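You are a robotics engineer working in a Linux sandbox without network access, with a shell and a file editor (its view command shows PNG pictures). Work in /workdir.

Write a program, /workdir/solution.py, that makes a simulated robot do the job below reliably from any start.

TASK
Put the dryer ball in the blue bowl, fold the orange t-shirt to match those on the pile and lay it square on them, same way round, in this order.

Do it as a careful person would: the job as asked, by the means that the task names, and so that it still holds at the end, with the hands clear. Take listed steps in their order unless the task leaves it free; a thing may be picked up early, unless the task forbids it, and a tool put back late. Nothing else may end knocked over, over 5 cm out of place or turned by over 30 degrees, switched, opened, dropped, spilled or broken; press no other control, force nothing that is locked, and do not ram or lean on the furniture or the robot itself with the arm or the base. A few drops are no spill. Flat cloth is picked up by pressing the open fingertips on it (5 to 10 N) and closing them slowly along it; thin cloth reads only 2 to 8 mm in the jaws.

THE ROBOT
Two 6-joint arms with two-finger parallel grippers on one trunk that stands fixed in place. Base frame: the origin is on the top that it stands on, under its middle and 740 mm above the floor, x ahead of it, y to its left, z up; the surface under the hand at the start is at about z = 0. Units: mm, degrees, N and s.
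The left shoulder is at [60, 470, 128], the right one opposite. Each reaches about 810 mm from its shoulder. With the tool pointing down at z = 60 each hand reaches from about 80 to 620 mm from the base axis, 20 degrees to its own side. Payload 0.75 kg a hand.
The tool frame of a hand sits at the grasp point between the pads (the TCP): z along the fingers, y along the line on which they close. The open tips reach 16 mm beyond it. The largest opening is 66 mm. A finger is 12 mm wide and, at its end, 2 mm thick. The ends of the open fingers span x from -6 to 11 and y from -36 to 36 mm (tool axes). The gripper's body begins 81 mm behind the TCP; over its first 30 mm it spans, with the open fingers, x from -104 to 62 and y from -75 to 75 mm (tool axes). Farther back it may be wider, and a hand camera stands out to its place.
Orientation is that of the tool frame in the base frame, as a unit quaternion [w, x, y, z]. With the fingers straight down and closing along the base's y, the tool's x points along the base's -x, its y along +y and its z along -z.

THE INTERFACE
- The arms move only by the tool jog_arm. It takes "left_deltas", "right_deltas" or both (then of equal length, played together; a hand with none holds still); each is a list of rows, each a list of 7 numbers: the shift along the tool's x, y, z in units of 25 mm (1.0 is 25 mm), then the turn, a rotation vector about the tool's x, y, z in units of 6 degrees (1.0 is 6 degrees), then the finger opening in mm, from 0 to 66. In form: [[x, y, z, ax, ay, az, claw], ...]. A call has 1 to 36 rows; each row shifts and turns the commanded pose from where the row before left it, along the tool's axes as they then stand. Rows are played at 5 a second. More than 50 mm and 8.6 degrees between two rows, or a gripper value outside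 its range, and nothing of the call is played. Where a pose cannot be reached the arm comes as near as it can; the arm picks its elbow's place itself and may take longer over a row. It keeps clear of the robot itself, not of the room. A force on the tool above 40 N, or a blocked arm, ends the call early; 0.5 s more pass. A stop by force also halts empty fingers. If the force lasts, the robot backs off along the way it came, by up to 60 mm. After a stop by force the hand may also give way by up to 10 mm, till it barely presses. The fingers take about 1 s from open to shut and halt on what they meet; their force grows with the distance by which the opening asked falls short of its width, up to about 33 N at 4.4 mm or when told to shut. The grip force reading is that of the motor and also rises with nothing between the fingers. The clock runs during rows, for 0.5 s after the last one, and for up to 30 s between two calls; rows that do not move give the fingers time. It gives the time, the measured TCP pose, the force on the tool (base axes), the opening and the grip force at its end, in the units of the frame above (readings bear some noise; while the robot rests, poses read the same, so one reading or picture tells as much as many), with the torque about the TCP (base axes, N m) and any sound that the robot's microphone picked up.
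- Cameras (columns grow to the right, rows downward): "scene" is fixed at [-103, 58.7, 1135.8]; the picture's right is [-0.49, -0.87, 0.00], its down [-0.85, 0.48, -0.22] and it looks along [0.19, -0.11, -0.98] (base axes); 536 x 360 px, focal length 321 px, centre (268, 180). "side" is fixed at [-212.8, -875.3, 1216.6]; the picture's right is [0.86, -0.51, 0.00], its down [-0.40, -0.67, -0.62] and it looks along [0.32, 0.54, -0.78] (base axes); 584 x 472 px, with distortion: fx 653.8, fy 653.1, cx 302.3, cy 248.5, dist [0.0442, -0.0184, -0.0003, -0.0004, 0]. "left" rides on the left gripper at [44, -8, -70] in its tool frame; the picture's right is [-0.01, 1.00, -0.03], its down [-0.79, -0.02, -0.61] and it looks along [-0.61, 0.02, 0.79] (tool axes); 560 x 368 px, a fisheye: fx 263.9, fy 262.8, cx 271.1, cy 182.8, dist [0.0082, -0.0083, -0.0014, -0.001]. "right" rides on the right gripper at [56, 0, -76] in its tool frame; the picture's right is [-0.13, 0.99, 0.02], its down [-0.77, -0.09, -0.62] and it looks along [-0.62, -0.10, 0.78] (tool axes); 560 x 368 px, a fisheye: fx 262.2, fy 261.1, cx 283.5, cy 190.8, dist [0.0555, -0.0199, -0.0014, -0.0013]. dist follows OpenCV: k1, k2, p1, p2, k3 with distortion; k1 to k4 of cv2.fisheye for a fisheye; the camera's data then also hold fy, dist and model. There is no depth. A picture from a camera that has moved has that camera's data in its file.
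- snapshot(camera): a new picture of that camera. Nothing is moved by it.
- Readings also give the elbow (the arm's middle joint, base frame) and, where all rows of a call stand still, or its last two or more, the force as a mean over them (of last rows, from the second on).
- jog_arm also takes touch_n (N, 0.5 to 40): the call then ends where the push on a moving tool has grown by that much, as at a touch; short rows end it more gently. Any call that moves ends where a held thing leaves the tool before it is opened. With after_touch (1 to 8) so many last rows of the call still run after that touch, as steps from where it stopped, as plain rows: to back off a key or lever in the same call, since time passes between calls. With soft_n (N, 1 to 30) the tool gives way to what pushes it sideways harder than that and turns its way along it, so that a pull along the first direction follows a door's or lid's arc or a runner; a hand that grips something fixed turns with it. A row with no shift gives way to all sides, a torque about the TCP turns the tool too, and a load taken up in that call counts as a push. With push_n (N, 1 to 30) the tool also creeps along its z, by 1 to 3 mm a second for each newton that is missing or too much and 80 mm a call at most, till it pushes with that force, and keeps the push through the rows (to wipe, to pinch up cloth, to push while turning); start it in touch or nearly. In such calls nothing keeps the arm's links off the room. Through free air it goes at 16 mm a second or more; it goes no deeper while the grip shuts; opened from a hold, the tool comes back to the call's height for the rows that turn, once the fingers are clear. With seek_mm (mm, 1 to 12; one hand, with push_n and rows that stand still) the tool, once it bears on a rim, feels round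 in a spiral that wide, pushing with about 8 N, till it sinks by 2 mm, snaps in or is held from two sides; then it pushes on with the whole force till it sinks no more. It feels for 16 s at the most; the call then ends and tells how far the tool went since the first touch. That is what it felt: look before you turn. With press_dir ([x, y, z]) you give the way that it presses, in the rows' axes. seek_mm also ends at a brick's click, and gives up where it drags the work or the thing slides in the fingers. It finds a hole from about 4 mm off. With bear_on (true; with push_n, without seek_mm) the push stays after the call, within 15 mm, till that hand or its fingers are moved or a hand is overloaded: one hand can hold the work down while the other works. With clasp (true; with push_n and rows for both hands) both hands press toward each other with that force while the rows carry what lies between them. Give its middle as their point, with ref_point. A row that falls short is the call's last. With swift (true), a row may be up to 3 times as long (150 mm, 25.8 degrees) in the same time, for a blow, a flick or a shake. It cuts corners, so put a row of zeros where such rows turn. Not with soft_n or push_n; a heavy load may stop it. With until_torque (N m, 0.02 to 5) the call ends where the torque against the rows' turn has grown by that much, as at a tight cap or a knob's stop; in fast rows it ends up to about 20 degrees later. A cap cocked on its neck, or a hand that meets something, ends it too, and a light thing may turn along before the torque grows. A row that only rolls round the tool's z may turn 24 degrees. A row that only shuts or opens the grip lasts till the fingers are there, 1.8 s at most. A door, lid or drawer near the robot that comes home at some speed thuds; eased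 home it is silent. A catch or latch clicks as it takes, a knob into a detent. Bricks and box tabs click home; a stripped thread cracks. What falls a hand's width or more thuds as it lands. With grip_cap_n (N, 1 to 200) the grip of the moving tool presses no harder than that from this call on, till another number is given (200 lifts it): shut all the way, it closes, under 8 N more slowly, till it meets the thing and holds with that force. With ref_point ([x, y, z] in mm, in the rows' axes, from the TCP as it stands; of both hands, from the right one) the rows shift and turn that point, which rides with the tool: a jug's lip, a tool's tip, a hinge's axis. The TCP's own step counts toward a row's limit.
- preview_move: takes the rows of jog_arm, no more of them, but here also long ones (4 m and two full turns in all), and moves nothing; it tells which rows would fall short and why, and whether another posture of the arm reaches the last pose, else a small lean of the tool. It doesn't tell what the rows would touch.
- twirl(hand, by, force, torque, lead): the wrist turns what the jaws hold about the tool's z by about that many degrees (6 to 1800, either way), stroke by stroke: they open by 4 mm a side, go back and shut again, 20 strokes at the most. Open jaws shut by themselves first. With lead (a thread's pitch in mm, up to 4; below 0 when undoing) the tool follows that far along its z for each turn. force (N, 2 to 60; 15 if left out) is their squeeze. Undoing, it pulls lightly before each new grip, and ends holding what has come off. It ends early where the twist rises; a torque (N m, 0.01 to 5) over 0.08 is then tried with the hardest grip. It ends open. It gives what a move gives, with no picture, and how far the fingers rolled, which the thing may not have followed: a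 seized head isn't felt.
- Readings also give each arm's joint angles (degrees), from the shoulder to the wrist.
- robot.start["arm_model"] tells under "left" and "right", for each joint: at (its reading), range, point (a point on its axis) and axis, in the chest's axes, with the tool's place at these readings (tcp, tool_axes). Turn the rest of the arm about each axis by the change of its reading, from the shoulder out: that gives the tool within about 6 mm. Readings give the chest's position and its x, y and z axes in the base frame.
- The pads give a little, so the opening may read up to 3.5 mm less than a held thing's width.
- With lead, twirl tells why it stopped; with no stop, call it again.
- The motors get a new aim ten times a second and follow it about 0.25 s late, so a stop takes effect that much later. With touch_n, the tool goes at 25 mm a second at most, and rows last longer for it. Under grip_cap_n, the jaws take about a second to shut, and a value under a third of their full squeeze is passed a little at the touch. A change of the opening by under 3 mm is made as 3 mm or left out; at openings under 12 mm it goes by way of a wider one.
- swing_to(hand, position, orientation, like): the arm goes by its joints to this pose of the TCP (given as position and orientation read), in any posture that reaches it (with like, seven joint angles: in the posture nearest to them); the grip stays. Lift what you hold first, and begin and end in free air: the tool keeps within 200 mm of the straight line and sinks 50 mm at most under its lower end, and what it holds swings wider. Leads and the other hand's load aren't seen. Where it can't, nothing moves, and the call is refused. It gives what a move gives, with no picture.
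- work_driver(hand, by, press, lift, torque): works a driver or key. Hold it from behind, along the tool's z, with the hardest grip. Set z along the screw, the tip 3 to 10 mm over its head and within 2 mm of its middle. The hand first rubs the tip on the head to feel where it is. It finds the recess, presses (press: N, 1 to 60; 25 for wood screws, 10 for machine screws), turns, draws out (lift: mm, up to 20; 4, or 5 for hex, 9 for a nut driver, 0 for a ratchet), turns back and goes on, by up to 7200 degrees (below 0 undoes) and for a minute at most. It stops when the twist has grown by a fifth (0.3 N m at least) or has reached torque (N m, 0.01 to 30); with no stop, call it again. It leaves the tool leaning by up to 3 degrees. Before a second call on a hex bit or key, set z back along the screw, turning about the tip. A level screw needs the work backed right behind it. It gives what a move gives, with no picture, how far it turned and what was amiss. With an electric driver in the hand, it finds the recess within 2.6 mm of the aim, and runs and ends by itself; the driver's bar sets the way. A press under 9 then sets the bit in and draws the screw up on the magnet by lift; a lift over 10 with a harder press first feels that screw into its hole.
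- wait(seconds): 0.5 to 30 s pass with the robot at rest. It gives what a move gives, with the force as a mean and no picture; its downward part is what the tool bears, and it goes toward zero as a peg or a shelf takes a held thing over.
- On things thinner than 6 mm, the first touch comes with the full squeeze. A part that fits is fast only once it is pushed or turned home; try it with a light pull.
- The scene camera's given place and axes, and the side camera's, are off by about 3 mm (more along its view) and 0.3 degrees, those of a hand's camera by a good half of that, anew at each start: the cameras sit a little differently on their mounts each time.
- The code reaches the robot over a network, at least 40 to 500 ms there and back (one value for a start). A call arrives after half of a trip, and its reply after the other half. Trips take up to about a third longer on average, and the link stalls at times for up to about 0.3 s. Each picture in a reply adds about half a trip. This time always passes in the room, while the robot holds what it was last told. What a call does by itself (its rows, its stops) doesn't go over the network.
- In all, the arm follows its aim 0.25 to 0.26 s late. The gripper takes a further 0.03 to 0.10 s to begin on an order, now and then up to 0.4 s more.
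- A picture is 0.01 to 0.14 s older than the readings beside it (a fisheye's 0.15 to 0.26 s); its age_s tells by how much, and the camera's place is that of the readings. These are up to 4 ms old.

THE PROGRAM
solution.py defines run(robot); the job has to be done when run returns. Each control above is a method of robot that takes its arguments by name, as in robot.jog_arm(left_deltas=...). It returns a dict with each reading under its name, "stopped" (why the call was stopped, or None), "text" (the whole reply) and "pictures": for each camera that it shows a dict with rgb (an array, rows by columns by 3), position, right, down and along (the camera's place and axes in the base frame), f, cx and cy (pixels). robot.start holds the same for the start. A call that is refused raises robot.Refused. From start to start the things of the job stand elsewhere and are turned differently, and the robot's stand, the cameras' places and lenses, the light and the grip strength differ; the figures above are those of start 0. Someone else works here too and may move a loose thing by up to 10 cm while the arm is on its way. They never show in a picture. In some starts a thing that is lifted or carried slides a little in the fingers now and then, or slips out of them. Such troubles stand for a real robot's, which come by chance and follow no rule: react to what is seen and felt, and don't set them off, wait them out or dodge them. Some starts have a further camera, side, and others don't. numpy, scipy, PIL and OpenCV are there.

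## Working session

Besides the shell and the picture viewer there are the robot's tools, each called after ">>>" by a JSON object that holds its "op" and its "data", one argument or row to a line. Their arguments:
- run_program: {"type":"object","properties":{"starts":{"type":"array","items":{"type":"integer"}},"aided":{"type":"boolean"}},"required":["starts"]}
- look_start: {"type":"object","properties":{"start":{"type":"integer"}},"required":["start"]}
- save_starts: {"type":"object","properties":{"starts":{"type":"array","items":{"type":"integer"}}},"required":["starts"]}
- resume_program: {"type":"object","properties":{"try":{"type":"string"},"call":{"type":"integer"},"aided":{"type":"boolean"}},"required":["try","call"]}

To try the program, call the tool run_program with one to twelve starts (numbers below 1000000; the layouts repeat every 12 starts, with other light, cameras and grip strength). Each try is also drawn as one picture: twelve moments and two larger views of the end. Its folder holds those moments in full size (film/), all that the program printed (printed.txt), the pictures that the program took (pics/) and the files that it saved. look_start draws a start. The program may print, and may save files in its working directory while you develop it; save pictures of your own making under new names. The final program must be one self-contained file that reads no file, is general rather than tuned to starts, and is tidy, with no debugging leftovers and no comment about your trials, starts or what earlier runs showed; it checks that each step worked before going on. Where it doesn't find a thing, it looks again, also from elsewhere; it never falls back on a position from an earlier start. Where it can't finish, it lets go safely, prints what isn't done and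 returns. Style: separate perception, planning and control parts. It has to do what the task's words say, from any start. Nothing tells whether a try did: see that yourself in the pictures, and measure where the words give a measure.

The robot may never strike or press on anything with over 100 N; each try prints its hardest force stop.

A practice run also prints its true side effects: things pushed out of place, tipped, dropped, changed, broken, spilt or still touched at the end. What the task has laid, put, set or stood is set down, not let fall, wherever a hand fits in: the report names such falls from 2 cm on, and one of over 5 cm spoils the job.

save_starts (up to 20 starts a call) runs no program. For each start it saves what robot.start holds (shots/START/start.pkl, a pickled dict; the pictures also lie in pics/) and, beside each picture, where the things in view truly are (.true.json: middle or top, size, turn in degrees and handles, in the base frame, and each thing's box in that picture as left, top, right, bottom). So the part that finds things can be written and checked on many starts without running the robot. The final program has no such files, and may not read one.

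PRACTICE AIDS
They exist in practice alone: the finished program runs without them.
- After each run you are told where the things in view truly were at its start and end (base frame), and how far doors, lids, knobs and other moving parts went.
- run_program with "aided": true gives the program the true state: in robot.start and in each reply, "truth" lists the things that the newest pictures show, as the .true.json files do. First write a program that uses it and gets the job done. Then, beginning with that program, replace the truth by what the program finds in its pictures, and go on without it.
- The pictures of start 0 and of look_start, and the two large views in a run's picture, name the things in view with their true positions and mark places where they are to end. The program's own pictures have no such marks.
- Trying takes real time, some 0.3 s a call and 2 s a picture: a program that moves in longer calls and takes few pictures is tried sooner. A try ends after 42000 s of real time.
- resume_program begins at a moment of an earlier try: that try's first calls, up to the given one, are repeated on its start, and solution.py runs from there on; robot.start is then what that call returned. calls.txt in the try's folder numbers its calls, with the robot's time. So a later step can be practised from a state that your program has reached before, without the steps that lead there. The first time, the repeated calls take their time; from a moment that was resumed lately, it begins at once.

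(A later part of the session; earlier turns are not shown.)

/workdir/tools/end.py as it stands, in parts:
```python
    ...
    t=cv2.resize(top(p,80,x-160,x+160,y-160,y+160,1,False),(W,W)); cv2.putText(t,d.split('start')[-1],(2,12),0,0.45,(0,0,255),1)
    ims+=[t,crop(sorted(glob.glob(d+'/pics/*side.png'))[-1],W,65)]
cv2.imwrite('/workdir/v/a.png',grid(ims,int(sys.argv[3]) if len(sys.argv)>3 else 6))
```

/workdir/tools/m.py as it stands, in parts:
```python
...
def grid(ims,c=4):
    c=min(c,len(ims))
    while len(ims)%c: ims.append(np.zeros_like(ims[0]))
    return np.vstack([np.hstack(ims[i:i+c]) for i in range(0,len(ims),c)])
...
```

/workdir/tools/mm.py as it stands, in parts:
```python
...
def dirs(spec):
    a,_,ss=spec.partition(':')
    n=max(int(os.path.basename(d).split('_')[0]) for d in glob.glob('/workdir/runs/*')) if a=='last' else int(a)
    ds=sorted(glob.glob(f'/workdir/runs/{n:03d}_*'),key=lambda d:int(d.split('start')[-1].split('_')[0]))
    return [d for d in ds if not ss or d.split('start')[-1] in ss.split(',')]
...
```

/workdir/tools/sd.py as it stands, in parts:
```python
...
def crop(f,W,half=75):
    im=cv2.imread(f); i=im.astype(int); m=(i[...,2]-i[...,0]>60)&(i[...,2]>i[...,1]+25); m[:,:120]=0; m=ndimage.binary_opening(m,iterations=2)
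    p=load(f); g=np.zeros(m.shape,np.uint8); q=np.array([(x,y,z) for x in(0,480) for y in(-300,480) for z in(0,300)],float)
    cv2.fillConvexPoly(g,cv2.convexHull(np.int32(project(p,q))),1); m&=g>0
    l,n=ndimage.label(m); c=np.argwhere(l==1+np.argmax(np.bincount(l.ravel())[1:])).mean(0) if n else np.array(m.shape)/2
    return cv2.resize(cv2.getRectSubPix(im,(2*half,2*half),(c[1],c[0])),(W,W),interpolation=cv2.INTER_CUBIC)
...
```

View /workdir/v/a.png

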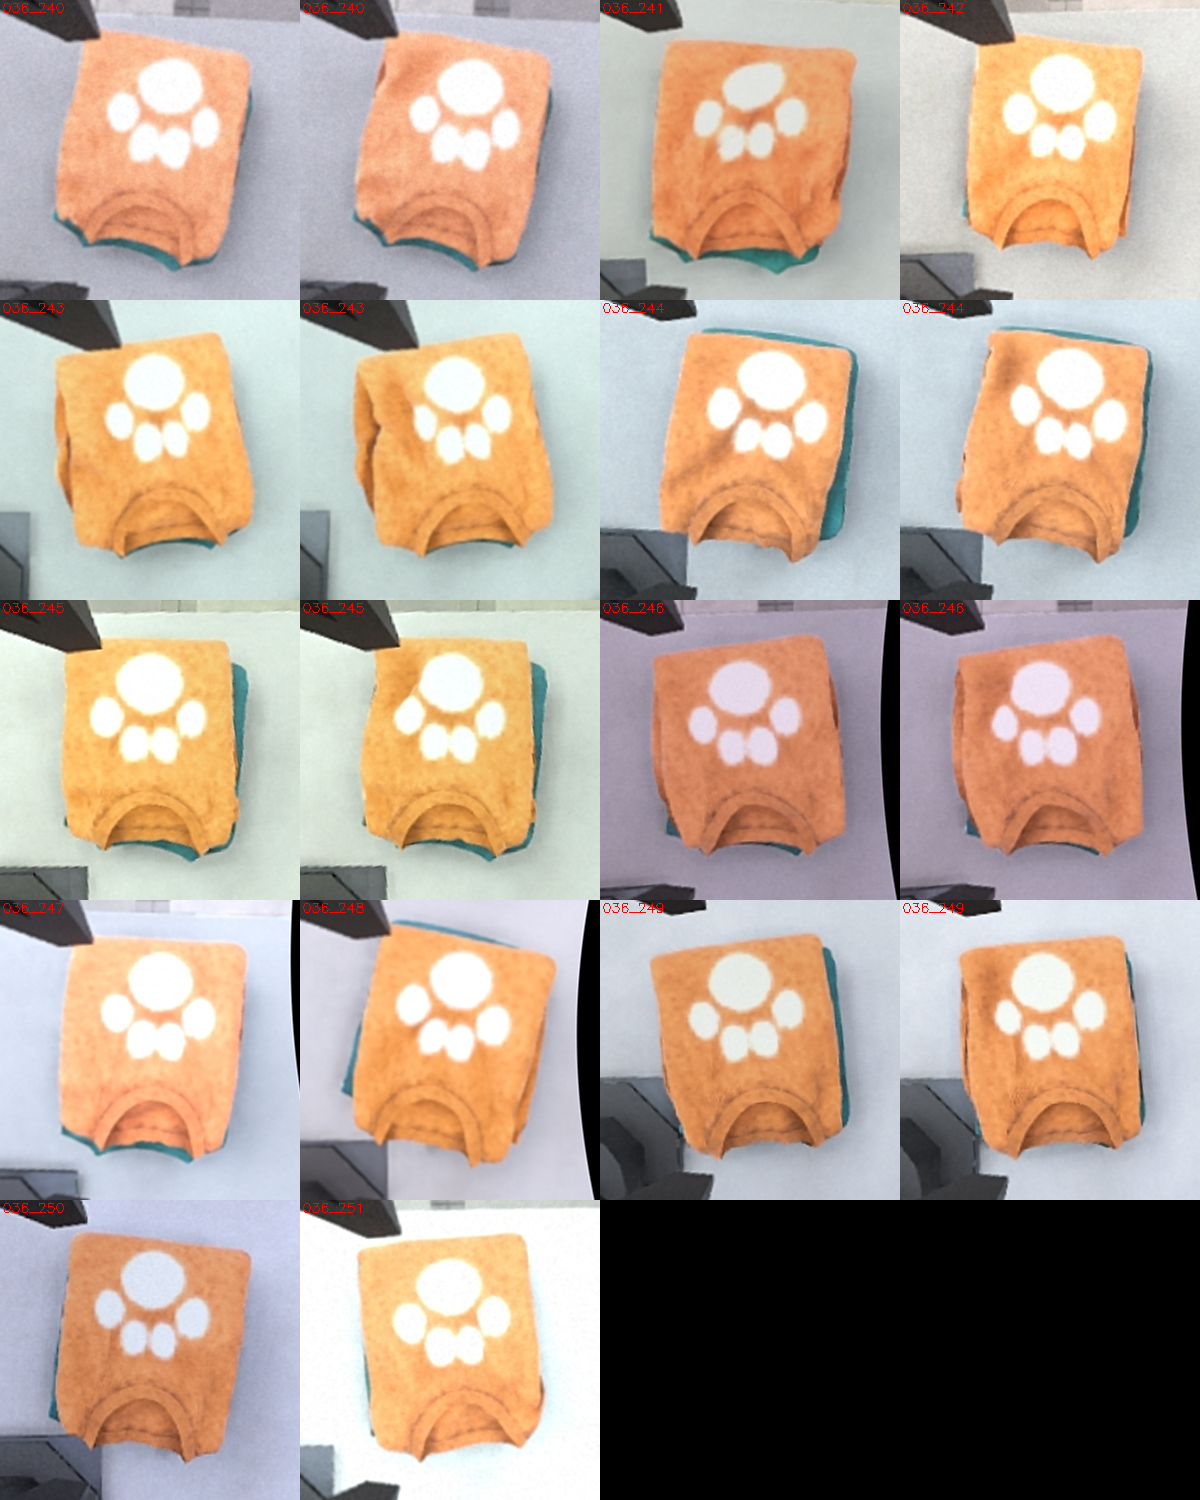

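```bash
cd /workdir/tools; rm -f ../v/a.png; cat sd.py end.py; python - <<'E'
from sd import *
ims=[]
for d in dirs('036'):
    s=sorted(glob.glob(d+'/pics/*side.png'))
    t=crop(s[-1],330,65); cv2.putText(t,d.split('start')[-1],(2,12),0,0.45,(0,0,255),1); ims.append(t)
cv2.imwrite('/workdir/v/a.png',grid(ims,4))
E
```

```text
"""sd.py run[:starts] indices [size] [cols]: side-camera pictures cropped round the shirt"""
from mm import *
from scipy import ndimage
def crop(f,W,half=75):
    im=cv2.imread(f); i=im.astype(int); m=(i[...,2]-i[...,0]>60)&(i[...,2]>i[...,1]+25); m[:,:120]=0; m=ndimage.binary_opening(m,iterations=2)
    p=load(f); g=np.zeros(m.shape,np.uint8); q=np.array([(x,y,z) for x in(0,480) for y in(-300,480) for z in(0,300)],float)
    cv2.fillConvexPoly(g,cv2.convexHull(np.int32(project(p,q))),1); m&=g>0
    l,n=ndimage.label(m); c=np.argwhere(l==1+np.argmax(np.bincount(l.ravel())[1:])).mean(0) if n else np.array(m.shape)/2
    return cv2.resize(cv2.getRectSubPix(im,(2*half,2*half),(c[1],c[0])),(W,W),interpolation=cv2.INTER_CUBIC)
if __name__=='__main__':
    W=int(sys.argv[3]) if len(sys.argv)>3 else 270; ims=[]
    for d in dirs(sys.argv[1]):
        fs=sorted(glob.glob(d+'/pics/*side.png'))
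        for i in sys.argv[2].split(','):
            if not -len(fs)<=int(i)<len(fs): ims.append(np.zeros((W,W,3),np.uint8)); continue
            f=fs[int(i)]; t=crop(f,W,int(sys.argv[5]) if len(sys.argv)>5 else 75); cv2.putText(t,d.split('start')[-1]+':'+os.path.basename(f)[:3],(2,12),0,0.45,(0,0,255),1); ims.append(t)
    cv2.imwrite('/workdir/v/a.png',grid(ims,int(sys.argv[4]) if len(sys.argv)>4 else 6))
"""end.py run[:starts] [size] [cols]: last left-hand top view and last side crop"""
from sd import *
import json
W=int(sys.argv[2]) if len(sys.argv)>2 else 300; ims=[]
for d in dirs(sys.argv[1]):
    if 'final' not in open(d+'/log.txt').read(): continue
    f=sorted(glob.glob(d+'/pics/*left.png'))[-1]; p=load(f)
    t=top(p,80,0,560,0,560,2,False).astype(int); m=(t[...,2]-t[...,0]>50); c=np.argwhere(m).mean(0); x,y=560-2*c[0],560-2*c[1]
    t=cv2.resize(top(p,80,x-160,x+160,y-160,y+160,1,False),(W,W)); cv2.putText(t,d.split('start')[-1],(2,12),0,0.45,(0,0,255),1)
    ims+=[t,crop(sorted(glob.glob(d+'/pics/*side.png'))[-1],W,65)]
cv2.imwrite('/workdir/v/a.png',grid(ims,int(sys.argv[3]) if len(sys.argv)>3 else 6))
```

View /workdir/v/a.png

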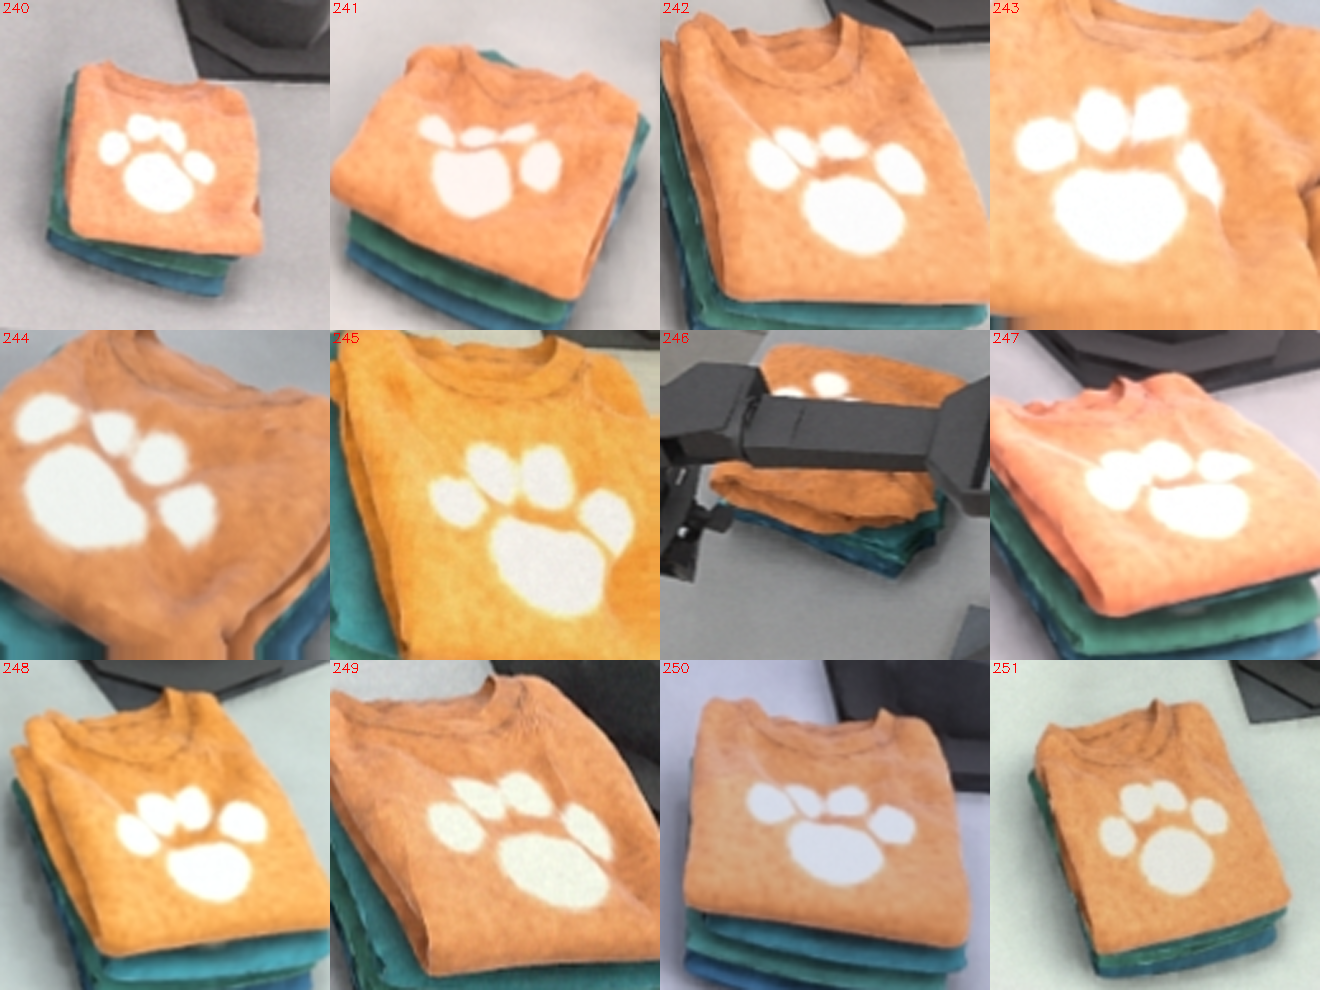

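```bash
cd /workdir; cat src/5_task.py
```

```text
# ======================================================================================
# The job
# ======================================================================================

LOOKOUTS = [(290, 330), (120, 200), (300, 60), (300, -360), (120, -200), (300, -60)]
BALL_GRIP, FULL_GRIP = 14, 200
BESIDE_BOWL = np.array([85.0, -40.0])
# Measuring raises ValueError where the cloth lacks the edge that a step looks for.
TROUBLES = (Setback, ValueError)


class Job:
    """The steps of the job; each one looks first and checks its result."""

    def __init__(self, robot):
        self.rig = Rig(robot)
        self.arms = self.rig.arms
        self.room = self.shirt = self.body = None
        self.pile_shift = 0.0
        self.stacked = False

    def persist(self, step, tries):
        """Try a step till it works. After each setback the hands set down what they hold."""
        for remaining in reversed(range(tries)):
            try:
                return step()
            except TROUBLES as setback:
                log('SETBACK', repr(setback), traceback.extract_tb(setback.__traceback__)[-1][1:3])
                self.free_hands()
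                if not remaining:
                    raise

    def free_hands(self):
        holding = [hand for hand, arm in self.arms.items() if arm.holds]
        if holding and self.arms[holding[0]].width > 30:
            self.move_ball_to(holding[0], self.room.free_spot(Shirt([self.rig.picture("scene")])))
        elif holding:
            self.lay(setting_down({hand: self.arms[hand].goal for hand in holding}, self.room))
        self.rig.park()

    # ---- looking ---------------------------------------------------------------------

    def search(self, finder, name, side, colour=None):
        """Find a thing in the scene picture, else from above with the hands.

        They look where its colour was glimpsed, or else all over the table, one side first.
        """
        self.rig.park()
        picture = self.rig.picture("scene")
        found = finder(picture)
        for lookout in sorted(LOOKOUTS, key=lambda spot: -side * spot[1]):
            if found is not None:
                break
            spot = colour and glimpse(picture, colour, PILE_TOP)
            spot = lookout if spot is None else spot
            hand = nearest_hand(spot)
            self.rig.travel({other: viewpoint(hand, spot) if other == hand else parked(other)
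                             for other in HANDS})
            picture = self.rig.picture(hand)
            found = finder(picture)
        self.rig.park()
        if found is None:
            raise Setback(f"{name} was not found")
        log("found", name, found)
        return found

    def locate_pile(self):
        if self.stacked:
            return self.room.pile._replace(frame=self.locate_stacked_shirt().frame)
        return self.search(find_pile, "the pile", 1, teal)

    def locate_stacked_shirt(self):
        return box_around(self.look_at_shirt(STACK_LEVEL).mask, self.room.pile.frame.angle)

    def locate_ball(self, expected=None):
        return self.search(lambda picture: find_ball(picture, expected), "the dryer ball", 1)

    def locate_bowl(self):
        return self.search(find_bowl, "the blue bowl", -1, deep_blue)

    def look_at_shirt(self, z=CLOTH_LEVEL):
        """The shirt in the scene picture, filled in by the hand cameras where it is hidden."""
        self.rig.park()
        pictures = [self.rig.picture("scene")]
        shirt = Shirt(pictures, z)
        for lookout in LOOKOUTS:
            if shirt.area > 8000 and (len(shirt.cut_off) < 40 or len(pictures) > 2):
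                self.shirt = shirt
                return shirt
            spot = np.median(shirt.cut_off, axis=0) if len(shirt.cut_off) >= 40 else lookout
            hand = nearest_hand(spot)
            self.rig.travel({hand: viewpoint(hand, np.clip(spot, (170, -400), (330, 400)))})
            pictures.append(self.rig.picture(hand, shirt.outline, z, spread=5.0))
            self.rig.park()
            shirt = Shirt(pictures, z)
        raise Setback("the orange t-shirt was not found")

    def survey(self):
        pile = self.locate_pile()
        bowl = self.locate_bowl()
        self.room = Room(self.search(find_front_edge, "the table's edge", -1), bowl, pile)

    def get_bearings(self):
        self.survey()
        spot = self.room.free_spot(self.look_at_shirt(), self.locate_ball())
        for hand in HANDS:
            self.rig.feel_table(hand, spot, tool(reach_bearing(hand, spot)))
            self.rig.park()

    # ---- the ball --------------------------------------------------------------------

    def put_ball_in_bowl(self):
        bowl, ball = self.locate_bowl(), self.locate_ball()
        hand, nearest = nearest_hand(bowl.centre), nearest_hand(ball.centre)
        if hand != nearest and reach(hand, ball.centre) > 540:
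            spot = self.room.free_spot(self.look_at_shirt())
            self.pick_ball(nearest, ball)
            self.move_ball_to(nearest, spot)
            ball = self.locate_ball(spot)
        self.pick_ball(hand, ball)
        self.carry_ball(hand, bowl.centre + BESIDE_BOWL)
        bowl = find_bowl(self.rig.picture("scene")) or bowl
        self.move_ball_to(hand, bowl.centre)
        if not self.search(ball_in_bowl, "the blue bowl", -1, deep_blue):
            raise Setback("the dryer ball did not end up in the bowl")

    def pick_ball(self, hand, ball):
        arm = self.arms[hand]
        for _ in range(4):
            yaw = reach_bearing(hand, ball.centre)
            turn = tool(yaw, -np.clip((200 - reach(hand, ball.centre)) / 4, 0, 20), yaw)
            if not clears_trunk(hand, at_height(ball.centre, 0), turn, WIDE_OPEN):
                turn = standing_turn(hand, ball.centre, yaw + 90, opening=WIDE_OPEN)
            self.rig.travel({hand: Waypoint(at_height(ball.centre, 72), turn, WIDE_OPEN)}, 95)
            ball = find_ball(self.rig.picture(hand), ball.centre)
            if ball is None:
                raise Setback("the dryer ball is no longer where it was")
            if np.linalg.norm(ball.centre - arm.tip[:2]) < 20:
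                break
        spot = ball.centre - arm.lag
        self.rig.move({hand: [Waypoint(at_height(spot, 62), speed=50),
                              Waypoint(at_height(spot, ball.radius - 16), speed=70)]})
        self.rig.move({hand: [Waypoint(opening=0.0)] * 2}, grip_cap_n=BALL_GRIP)
        if arm.width < 40:
            raise Setback("the fingers missed the dryer ball")

    def carry_ball(self, hand, spot):
        goal = Waypoint(at_height(spot, 70), tool(reach_bearing(hand, spot)), speed=130)
        self.rig.travel({hand: goal}, 100)
        if self.arms[hand].width < 35:
            raise Setback("the dryer ball slipped out")

    def move_ball_to(self, hand, spot):
        arm = self.arms[hand]
        self.carry_ball(hand, spot)
        self.rig.press({hand: at_height(spot, 13)}, force=8.0)
        if arm.tip[2] > 36:
            raise Setback("the dryer ball met something on its way down")
        self.rig.move({hand: [Waypoint(opening=WIDE_OPEN)] * 2}, grip_cap_n=FULL_GRIP)
        self.rig.move({hand: [Waypoint(arm.goal.tip + 60 * UP, speed=80)]})

    # ---- handling cloth --------------------------------------------------------------

    def take(self, plan, z=CLOTH_LEVEL, spread=2.5):
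        """Look at the shirt, plan a handling and pinch the cloth for it; after a miss, farther in."""
        for effort in range(5):
            shirt = self.look_at_shirt(min(z, PARCEL_LEVEL))
            handling = plan(shirt, min(6 * effort, 15))
            self.rig.travel({hand: grip[0]._replace(tip=grip[0].tip + (z + 36) * UP)
                             for hand, grip in handling.grips.items()})
            if has_moved(self.rig.picture("scene"), orange, min(z, PARCEL_LEVEL), shirt.mask):
                log('MOVED')
                self.follow_shirt()
                continue
            for hand in handling.grips:
                self.rig.picture(hand, shirt.outline, z, spread)
            with suppress(Setback):
                self.rig.pinch(handling.grips, 9.0)
                if all(self.arms[hand].holds for hand in handling.grips):
                    return handling
            log('MISS')
            self.rig.let_go(handling.grips)
        raise Setback("the fingers did not catch the cloth")

    def follow_shirt(self):
        """Someone has moved the shirt: shift the frame of its body along with it."""
        if self.body:
            before, after = Frame(self.shirt.middle, 0), Frame(self.look_at_shirt().middle, 0)
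            self.body = self.body._replace(frame=self.body.frame.carried(before, after))

    def carry(self, paths):
        self.rig.move(paths)
        if not all(self.arms[hand].holds for hand in paths):
            raise Slip("the cloth slipped out of the fingers")
        return {hand: path[-1] for hand, path in paths.items()}

    def lay(self, paths):
        self.rig.move(paths)
        self.rig.picture("side")
        self.rig.let_go(paths)

    def handle(self, plan, *sight):
        self.lay(self.take(plan, *sight).paths)

    # ---- folding ---------------------------------------------------------------------

    def spread_shirt(self):
        """Bring the shirt to lie flat and face down, with its hem toward the robot."""
        for _ in range(7):
            shirt = self.look_at_shirt()
            self.body = body = fit_body(shirt.outline)
            log('spread?', body, shirt.area, area(shirt.printed), body and shirt.bounds(body.frame))
            if body is None or body.match < 0.6:
                self.handle(lambda *cloth: stretching(*cloth, self.room), 20, 8)
            elif not lies_spread(shirt, body):
                self.handle(lambda *cloth: spreading(*cloth, self.body, self.room))
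            else:
                if V['hem']:
                    self.rig.stroke(flattening(body))
                    self.rig.picture("side")
                    self.body = fit_body(self.look_at_shirt().outline) or body
                    log('flattened', self.body)
                return
        raise Setback("the t-shirt could not be spread out")

    def fold_side(self, hand):
        for _ in range(5):
            shirt = self.look_at_shirt()
            if shirt.half_width(self.body.frame, 320, SIDE[hand]) > 135:
                self.handle(lambda *cloth: sleeve_fold(*cloth, self.body, hand, self.room))
            elif flares(shirt, self.body, SIDE[hand]):
                self.handle(lambda *cloth: corner_fold(*cloth, self.body, hand, self.room), 5, 4)
            else:
                return
        raise Setback(f"the t-shirt's {hand} side did not stay folded")

    def fold_in_half(self):
        """Lay the hem over toward the collar. Gives the parcel and how far from its fold to hold it."""
        handling = self.take(lambda *cloth: drawing_in(*cloth, self.body), 6, 4)
        frame = self.shirt.centre_line(self.body.frame, 30, 330)
        self.carry(handling.paths)
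        pictures = [self.rig.picture(camera) for camera in ("scene", *HANDS)]
        collar = Shirt(pictures).far_end(frame)
        log('collars', collar, [tried(lambda: Shirt([p]).far_end(frame)) for p in pictures])
        paths = half_fold(handling.grips, frame.moved(collar))
        self.lay(paths)
        parcel = box_around(self.look_at_shirt(PARCEL_LEVEL).mask, frame.angle)
        hem = np.mean([path[-1].tip for path in paths.values()], axis=0)
        hang = min(parcel.frame.to_local(hem)[0] + parcel.length / 2, parcel.length - 42)
        log('parcel', parcel, 'hang', hang, 'collar', frame.point(collar, 0))
        if not (190 < parcel.length < 270 and 150 < parcel.width < 215):
            raise Setback("the folded t-shirt does not have the size of those on the pile")
        return parcel, hang

    # ---- the pile --------------------------------------------------------------------

    def slide_pile(self, goal):
        pile, seen = self.room.pile, self.locate_pile()
        first, *rest = sliding(pile, self.pile_shift, goal)
        self.rig.travel({"left": first}, 130)
        self.rig.feel_table("left", first.tip, first.turn)
        self.rig.move({"left": [first, *rest]})
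        self.rig.travel({"left": parked("left")}, 140)
        now = self.locate_pile()
        self.room = self.room.with_pile(now._replace(frame=pile.frame.carried(seen.frame, now.frame)))
        self.pile_shift += seen.frame.to_local(now.frame.origin)[1]
        log('shift', self.pile_shift, goal)

    def make_room(self):
        self.survey()
        distance = self.room.slide_for_room()
        if distance:
            self.slide_pile(self.pile_shift + distance)

    def bring_pile_in_reach(self, parcel, hang):
        """Gives how far beyond its place on the pile the hands can then take the parcel."""
        self.room = self.room.with_pile(self.locate_pile())
        reaches = self.arms["right"].command_for
        for least in (24, 16, 8, 0):
            beyond = reach_beyond(self.room.pile, parcel, hang, reaches)
            if beyond >= least:
                log('beyond', beyond)
                return min(beyond, 34)
            goal = slide_for_reach(self.room.pile, self.pile_shift, parcel, hang, reaches)
            parcel = box_around(self.look_at_shirt(PARCEL_LEVEL).mask, parcel.frame.angle)
            place = making_way(parcel, hang, self.room.with_pile(slid(self.room.pile, self.pile_shift, goal)))
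            if misfit(parcel, place) > 15:
                log('DRAG', parcel.frame, place)
                self.rig.stroke(shifting(parcel, place, PARCEL_LEVEL))
                self.rig.park()
            self.slide_pile(goal)
        raise Setback("the pile could not be brought within reach")

    def put_pile_back(self):
        for _ in range(3):
            if abs(self.pile_shift) < 18:
                return
            self.slide_pile(0)
        raise Setback("the pile did not slide back")

    def lift_parcel(self, parcel, hang):
        """Lift the parcel with all its layers; if the lower half stays behind, lay it back and try anew."""
        for inset in (0, 8, 16):
            handling = self.take(lambda cloth, deeper: lifting(cloth, deeper + inset, parcel, hang - inset),
                                 PARCEL_LEVEL, 4)
            holds = self.carry(handling.paths)
            end = Shirt([self.rig.picture("scene")], PARCEL_LEVEL).far_end(parcel.frame)
            log('lifted', parcel.length / 2 - end)
            if end < parcel.length / 2 - 12:
                return holds, hang - inset
            self.lay({hand: [path[0], handling.grips[hand][-1]._replace(tip=handling.grips[hand][-1].tip + 14 * UP, speed=100)]
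                      for hand, path in handling.paths.items()})
        raise Setback("the folded t-shirt could not be lifted whole")

    def stack(self, parcel, hang):
        beyond = self.persist(lambda: self.bring_pile_in_reach(parcel, hang), 3)
        holds, hang = self.lift_parcel(parcel, hang)
        holds = self.carry(stacking(holds, parcel, hang, self.room.pile, beyond))
        self.rig.let_go(HANDS)
        self.stacked = True
        self.rig.stroke(smoothing(holds))

    def fold_and_stack(self):
        if not self.stacked:
            self.make_room()
            self.spread_shirt()
            for hand in HANDS:
                self.fold_side(hand)
            self.stack(*self.fold_in_half())

    def square_up(self):
        """Shift the folded shirt till it lies square on the pile."""
        pile = self.room.pile
        for tolerance in (9, 12, 15, np.inf):
            parcel = self.locate_stacked_shirt()
            if misfit(parcel, pile.frame) < tolerance:
                break
            self.rig.stroke(shifting(parcel, pile.frame, STACK_LEVEL))
        if np.abs(pile.frame.turned_in(parcel.corners() - pile.corners())).max() > 25:
            raise Setback("the folded t-shirt's edges do not match the pile's")
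```

```bash
cd /workdir; for d in runs/036_start*; do echo ${d##*start} $(grep truth $d/log.txt | tail -1 | cut -c1-260); done; ls runs/036_start241; grep -h "collars\|plough\|^way\|DRAG\|beyond" runs/036_start*/log.txt | cut -c1-100 | head -70
```

```text
240 truth 220 [[271, 369, 72], [284, 385, 75], [353, 360, 80], [297, 371, 84]] neck [239.0, 363.0, 63.0] open 0.25 top 99.0 box [[237, 443], [249, 289], [456, 325], [420, 482]]
241 truth 212 [[234, 267, 72], [216, 311, 72], [293, 329, 77], [325, 314, 66]] neck [201.0, 280.0, 63.0] open 0.27 top 107.0 box [[202, 374], [211, 205], [399, 195], [397, 381]]
242 truth 221 [[224, 311, 67], [219, 350, 67], [309, 293, 72], [283, 418, 67]] neck [196.0, 329.0, 58.0] open 0.25 top 92.0 box [[191, 413], [223, 250], [414, 290], [385, 451]]
243 truth 228 [[175, 226, 66], [147, 295, 64], [258, 211, 74], [207, 279, 71]] neck [147.0, 228.0, 60.0] open 0.27 top 91.0 box [[137, 316], [174, 145], [370, 207], [318, 365]]
244 truth 225 [[213, 349, 78], [220, 359, 76], [288, 308, 85], [267, 392, 80]] neck [184.0, 323.0, 64.0] open 0.23 top 103.0 box [[186, 409], [183, 254], [383, 259], [379, 408]]
245 truth 266 [[243, 295, 72], [252, 318, 75], [322, 262, 76], [274, 366, 73]] neck [222.0, 309.0, 62.0] open 0.24 top 99.0 box [[221, 393], [220, 235], [422, 252], [416, 398]]
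246 truth 233 [[279, 317, 63], [225, 386, 60], [323, 336, 77], [288, 326, 73]] neck [222.0, 326.0, 54.0] open 0.27 top 87.0 box [[205, 398], [248, 247], [442, 308], [387, 462]]
247 truth 359 [[245, 357, 60], [247, 396, 57], [322, 339, 66], [302, 441, 61]] neck [220.0, 353.0, 54.0] open 0.27 top 88.0 box [[208, 446], [239, 283], [441, 334], [395, 493]]
248 truth 245 [[220, 349, 72], [223, 387, 72], [305, 318, 77], [294, 436, 77]] neck [191.0, 372.0, 62.0] open 0.26 top 98.0 box [[195, 445], [213, 283], [400, 297], [397, 463]]
249 truth 207 [[129, 252, 76], [144, 303, 80], [200, 220, 83], [202, 339, 72]] neck [110.0, 266.0, 62.0] open 0.25 top 98.0 box [[101, 333], [118, 187], [317, 211], [297, 370]]
250 truth 198 [[202, 312, 67], [216, 325, 71], [263, 253, 72], [281, 364, 67]] neck [179.0, 321.0, 58.0] open 0.25 top 93.0 box [[174, 240], [369, 210], [390, 383], [198, 398]]
251 truth 221 [[217, 266, 69], [200, 281, 72], [271, 283, 91], [245, 278, 71]] neck [179.0, 253.0, 60.0] open 0.27 top 98.0 box [[163, 342], [186, 198], [405, 241], [358, 398]]
calls.txt
film
film.png
log.txt
pics
printed.txt
solution.py
st
collars 338.6274409944197 [339, 340, 340]
way 56.081097625050205 225.00366164674398
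beyond 40
plough 86.11110849989642 49.0
plough 86.45524835550513 49.0
collars 341.08963444997863 [341, 344, 350]
way 69.48777174251263 252.5578518953393
beyond 40
plough 86.18658143260521 50.18658143260521
plough 92.43857629343553 54.0
collars 330.4693674833674 [330, 353, 333]
way 68.42769813540339 242.96792413876835
beyond 40
plough 82.50563103400222 46.50563103400222
plough 84.9668925029842 48.966892502984194
collars 316.6305091202002 [317, 133, 316]
way 95.5452770165443 183.96221262681692
beyond 40
plough 85.6389594211735 49.638959421173496
plough 88.52037142217249 52.52037142217249
collars 343.8479171600446 [344, 323, 334]
way 55.75439476564921 153.81720290212587
beyond 40
plough 79.65378453623488 46.0
plough 82.75286846242754 46.75286846242754
collars 326.0170594777111 [326, 326, 327]
way 95.80776289482694 186.80781154789372
beyond 40
plough 83.26974504541322 47.26974504541322
plough 85.04186000297085 49.04186000297085
collars 335.195706696987 [335, 344, 329]
way 59.99270641177691 151.87876659400845
beyond 40
plough 83.42823621823305 47.42823621823305
plough 86.85450033261141 49.0
collars 331.88603748989914 [283, 332, 328]
way 48.58952403051103 221.40868212124462
DRAG F([322.2  19.7],0.8) F([322.5  -1.7],0.8)
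beyond 36
plough 86.5389201432634 50.5389201432634
plough 86.10016792527186 50.10016792527186
collars 335.5264791066618 [336, 331, 312]
way 92.63024071247898 163.0990697114322
beyond 40
plough 80.85033158386516 46.0
plough 87.36061743341808 49.0
collars 317.8025927267712 [318, 155, 321]
beyond 40
plough 85.86334785153068 49.863347851530676
plough 86.01074986123149 50.01074986123149
collars 319.84490203586654 [320, 314, 322]
beyond 40
plough 87.6526960383765 49.0
plough 83.09016748466722 47.09016748466722
collars 338.6586830800331 [339, 349, 330]
way 31.690474131393927 201.7318454656703
DRAG F([329.3  14.7],6.4) F([333.6 -23.4],6.4)
beyond 40
plough 85.91116668137333 49.91116668137333
plough 85.9909348487 49.99093484869999
```

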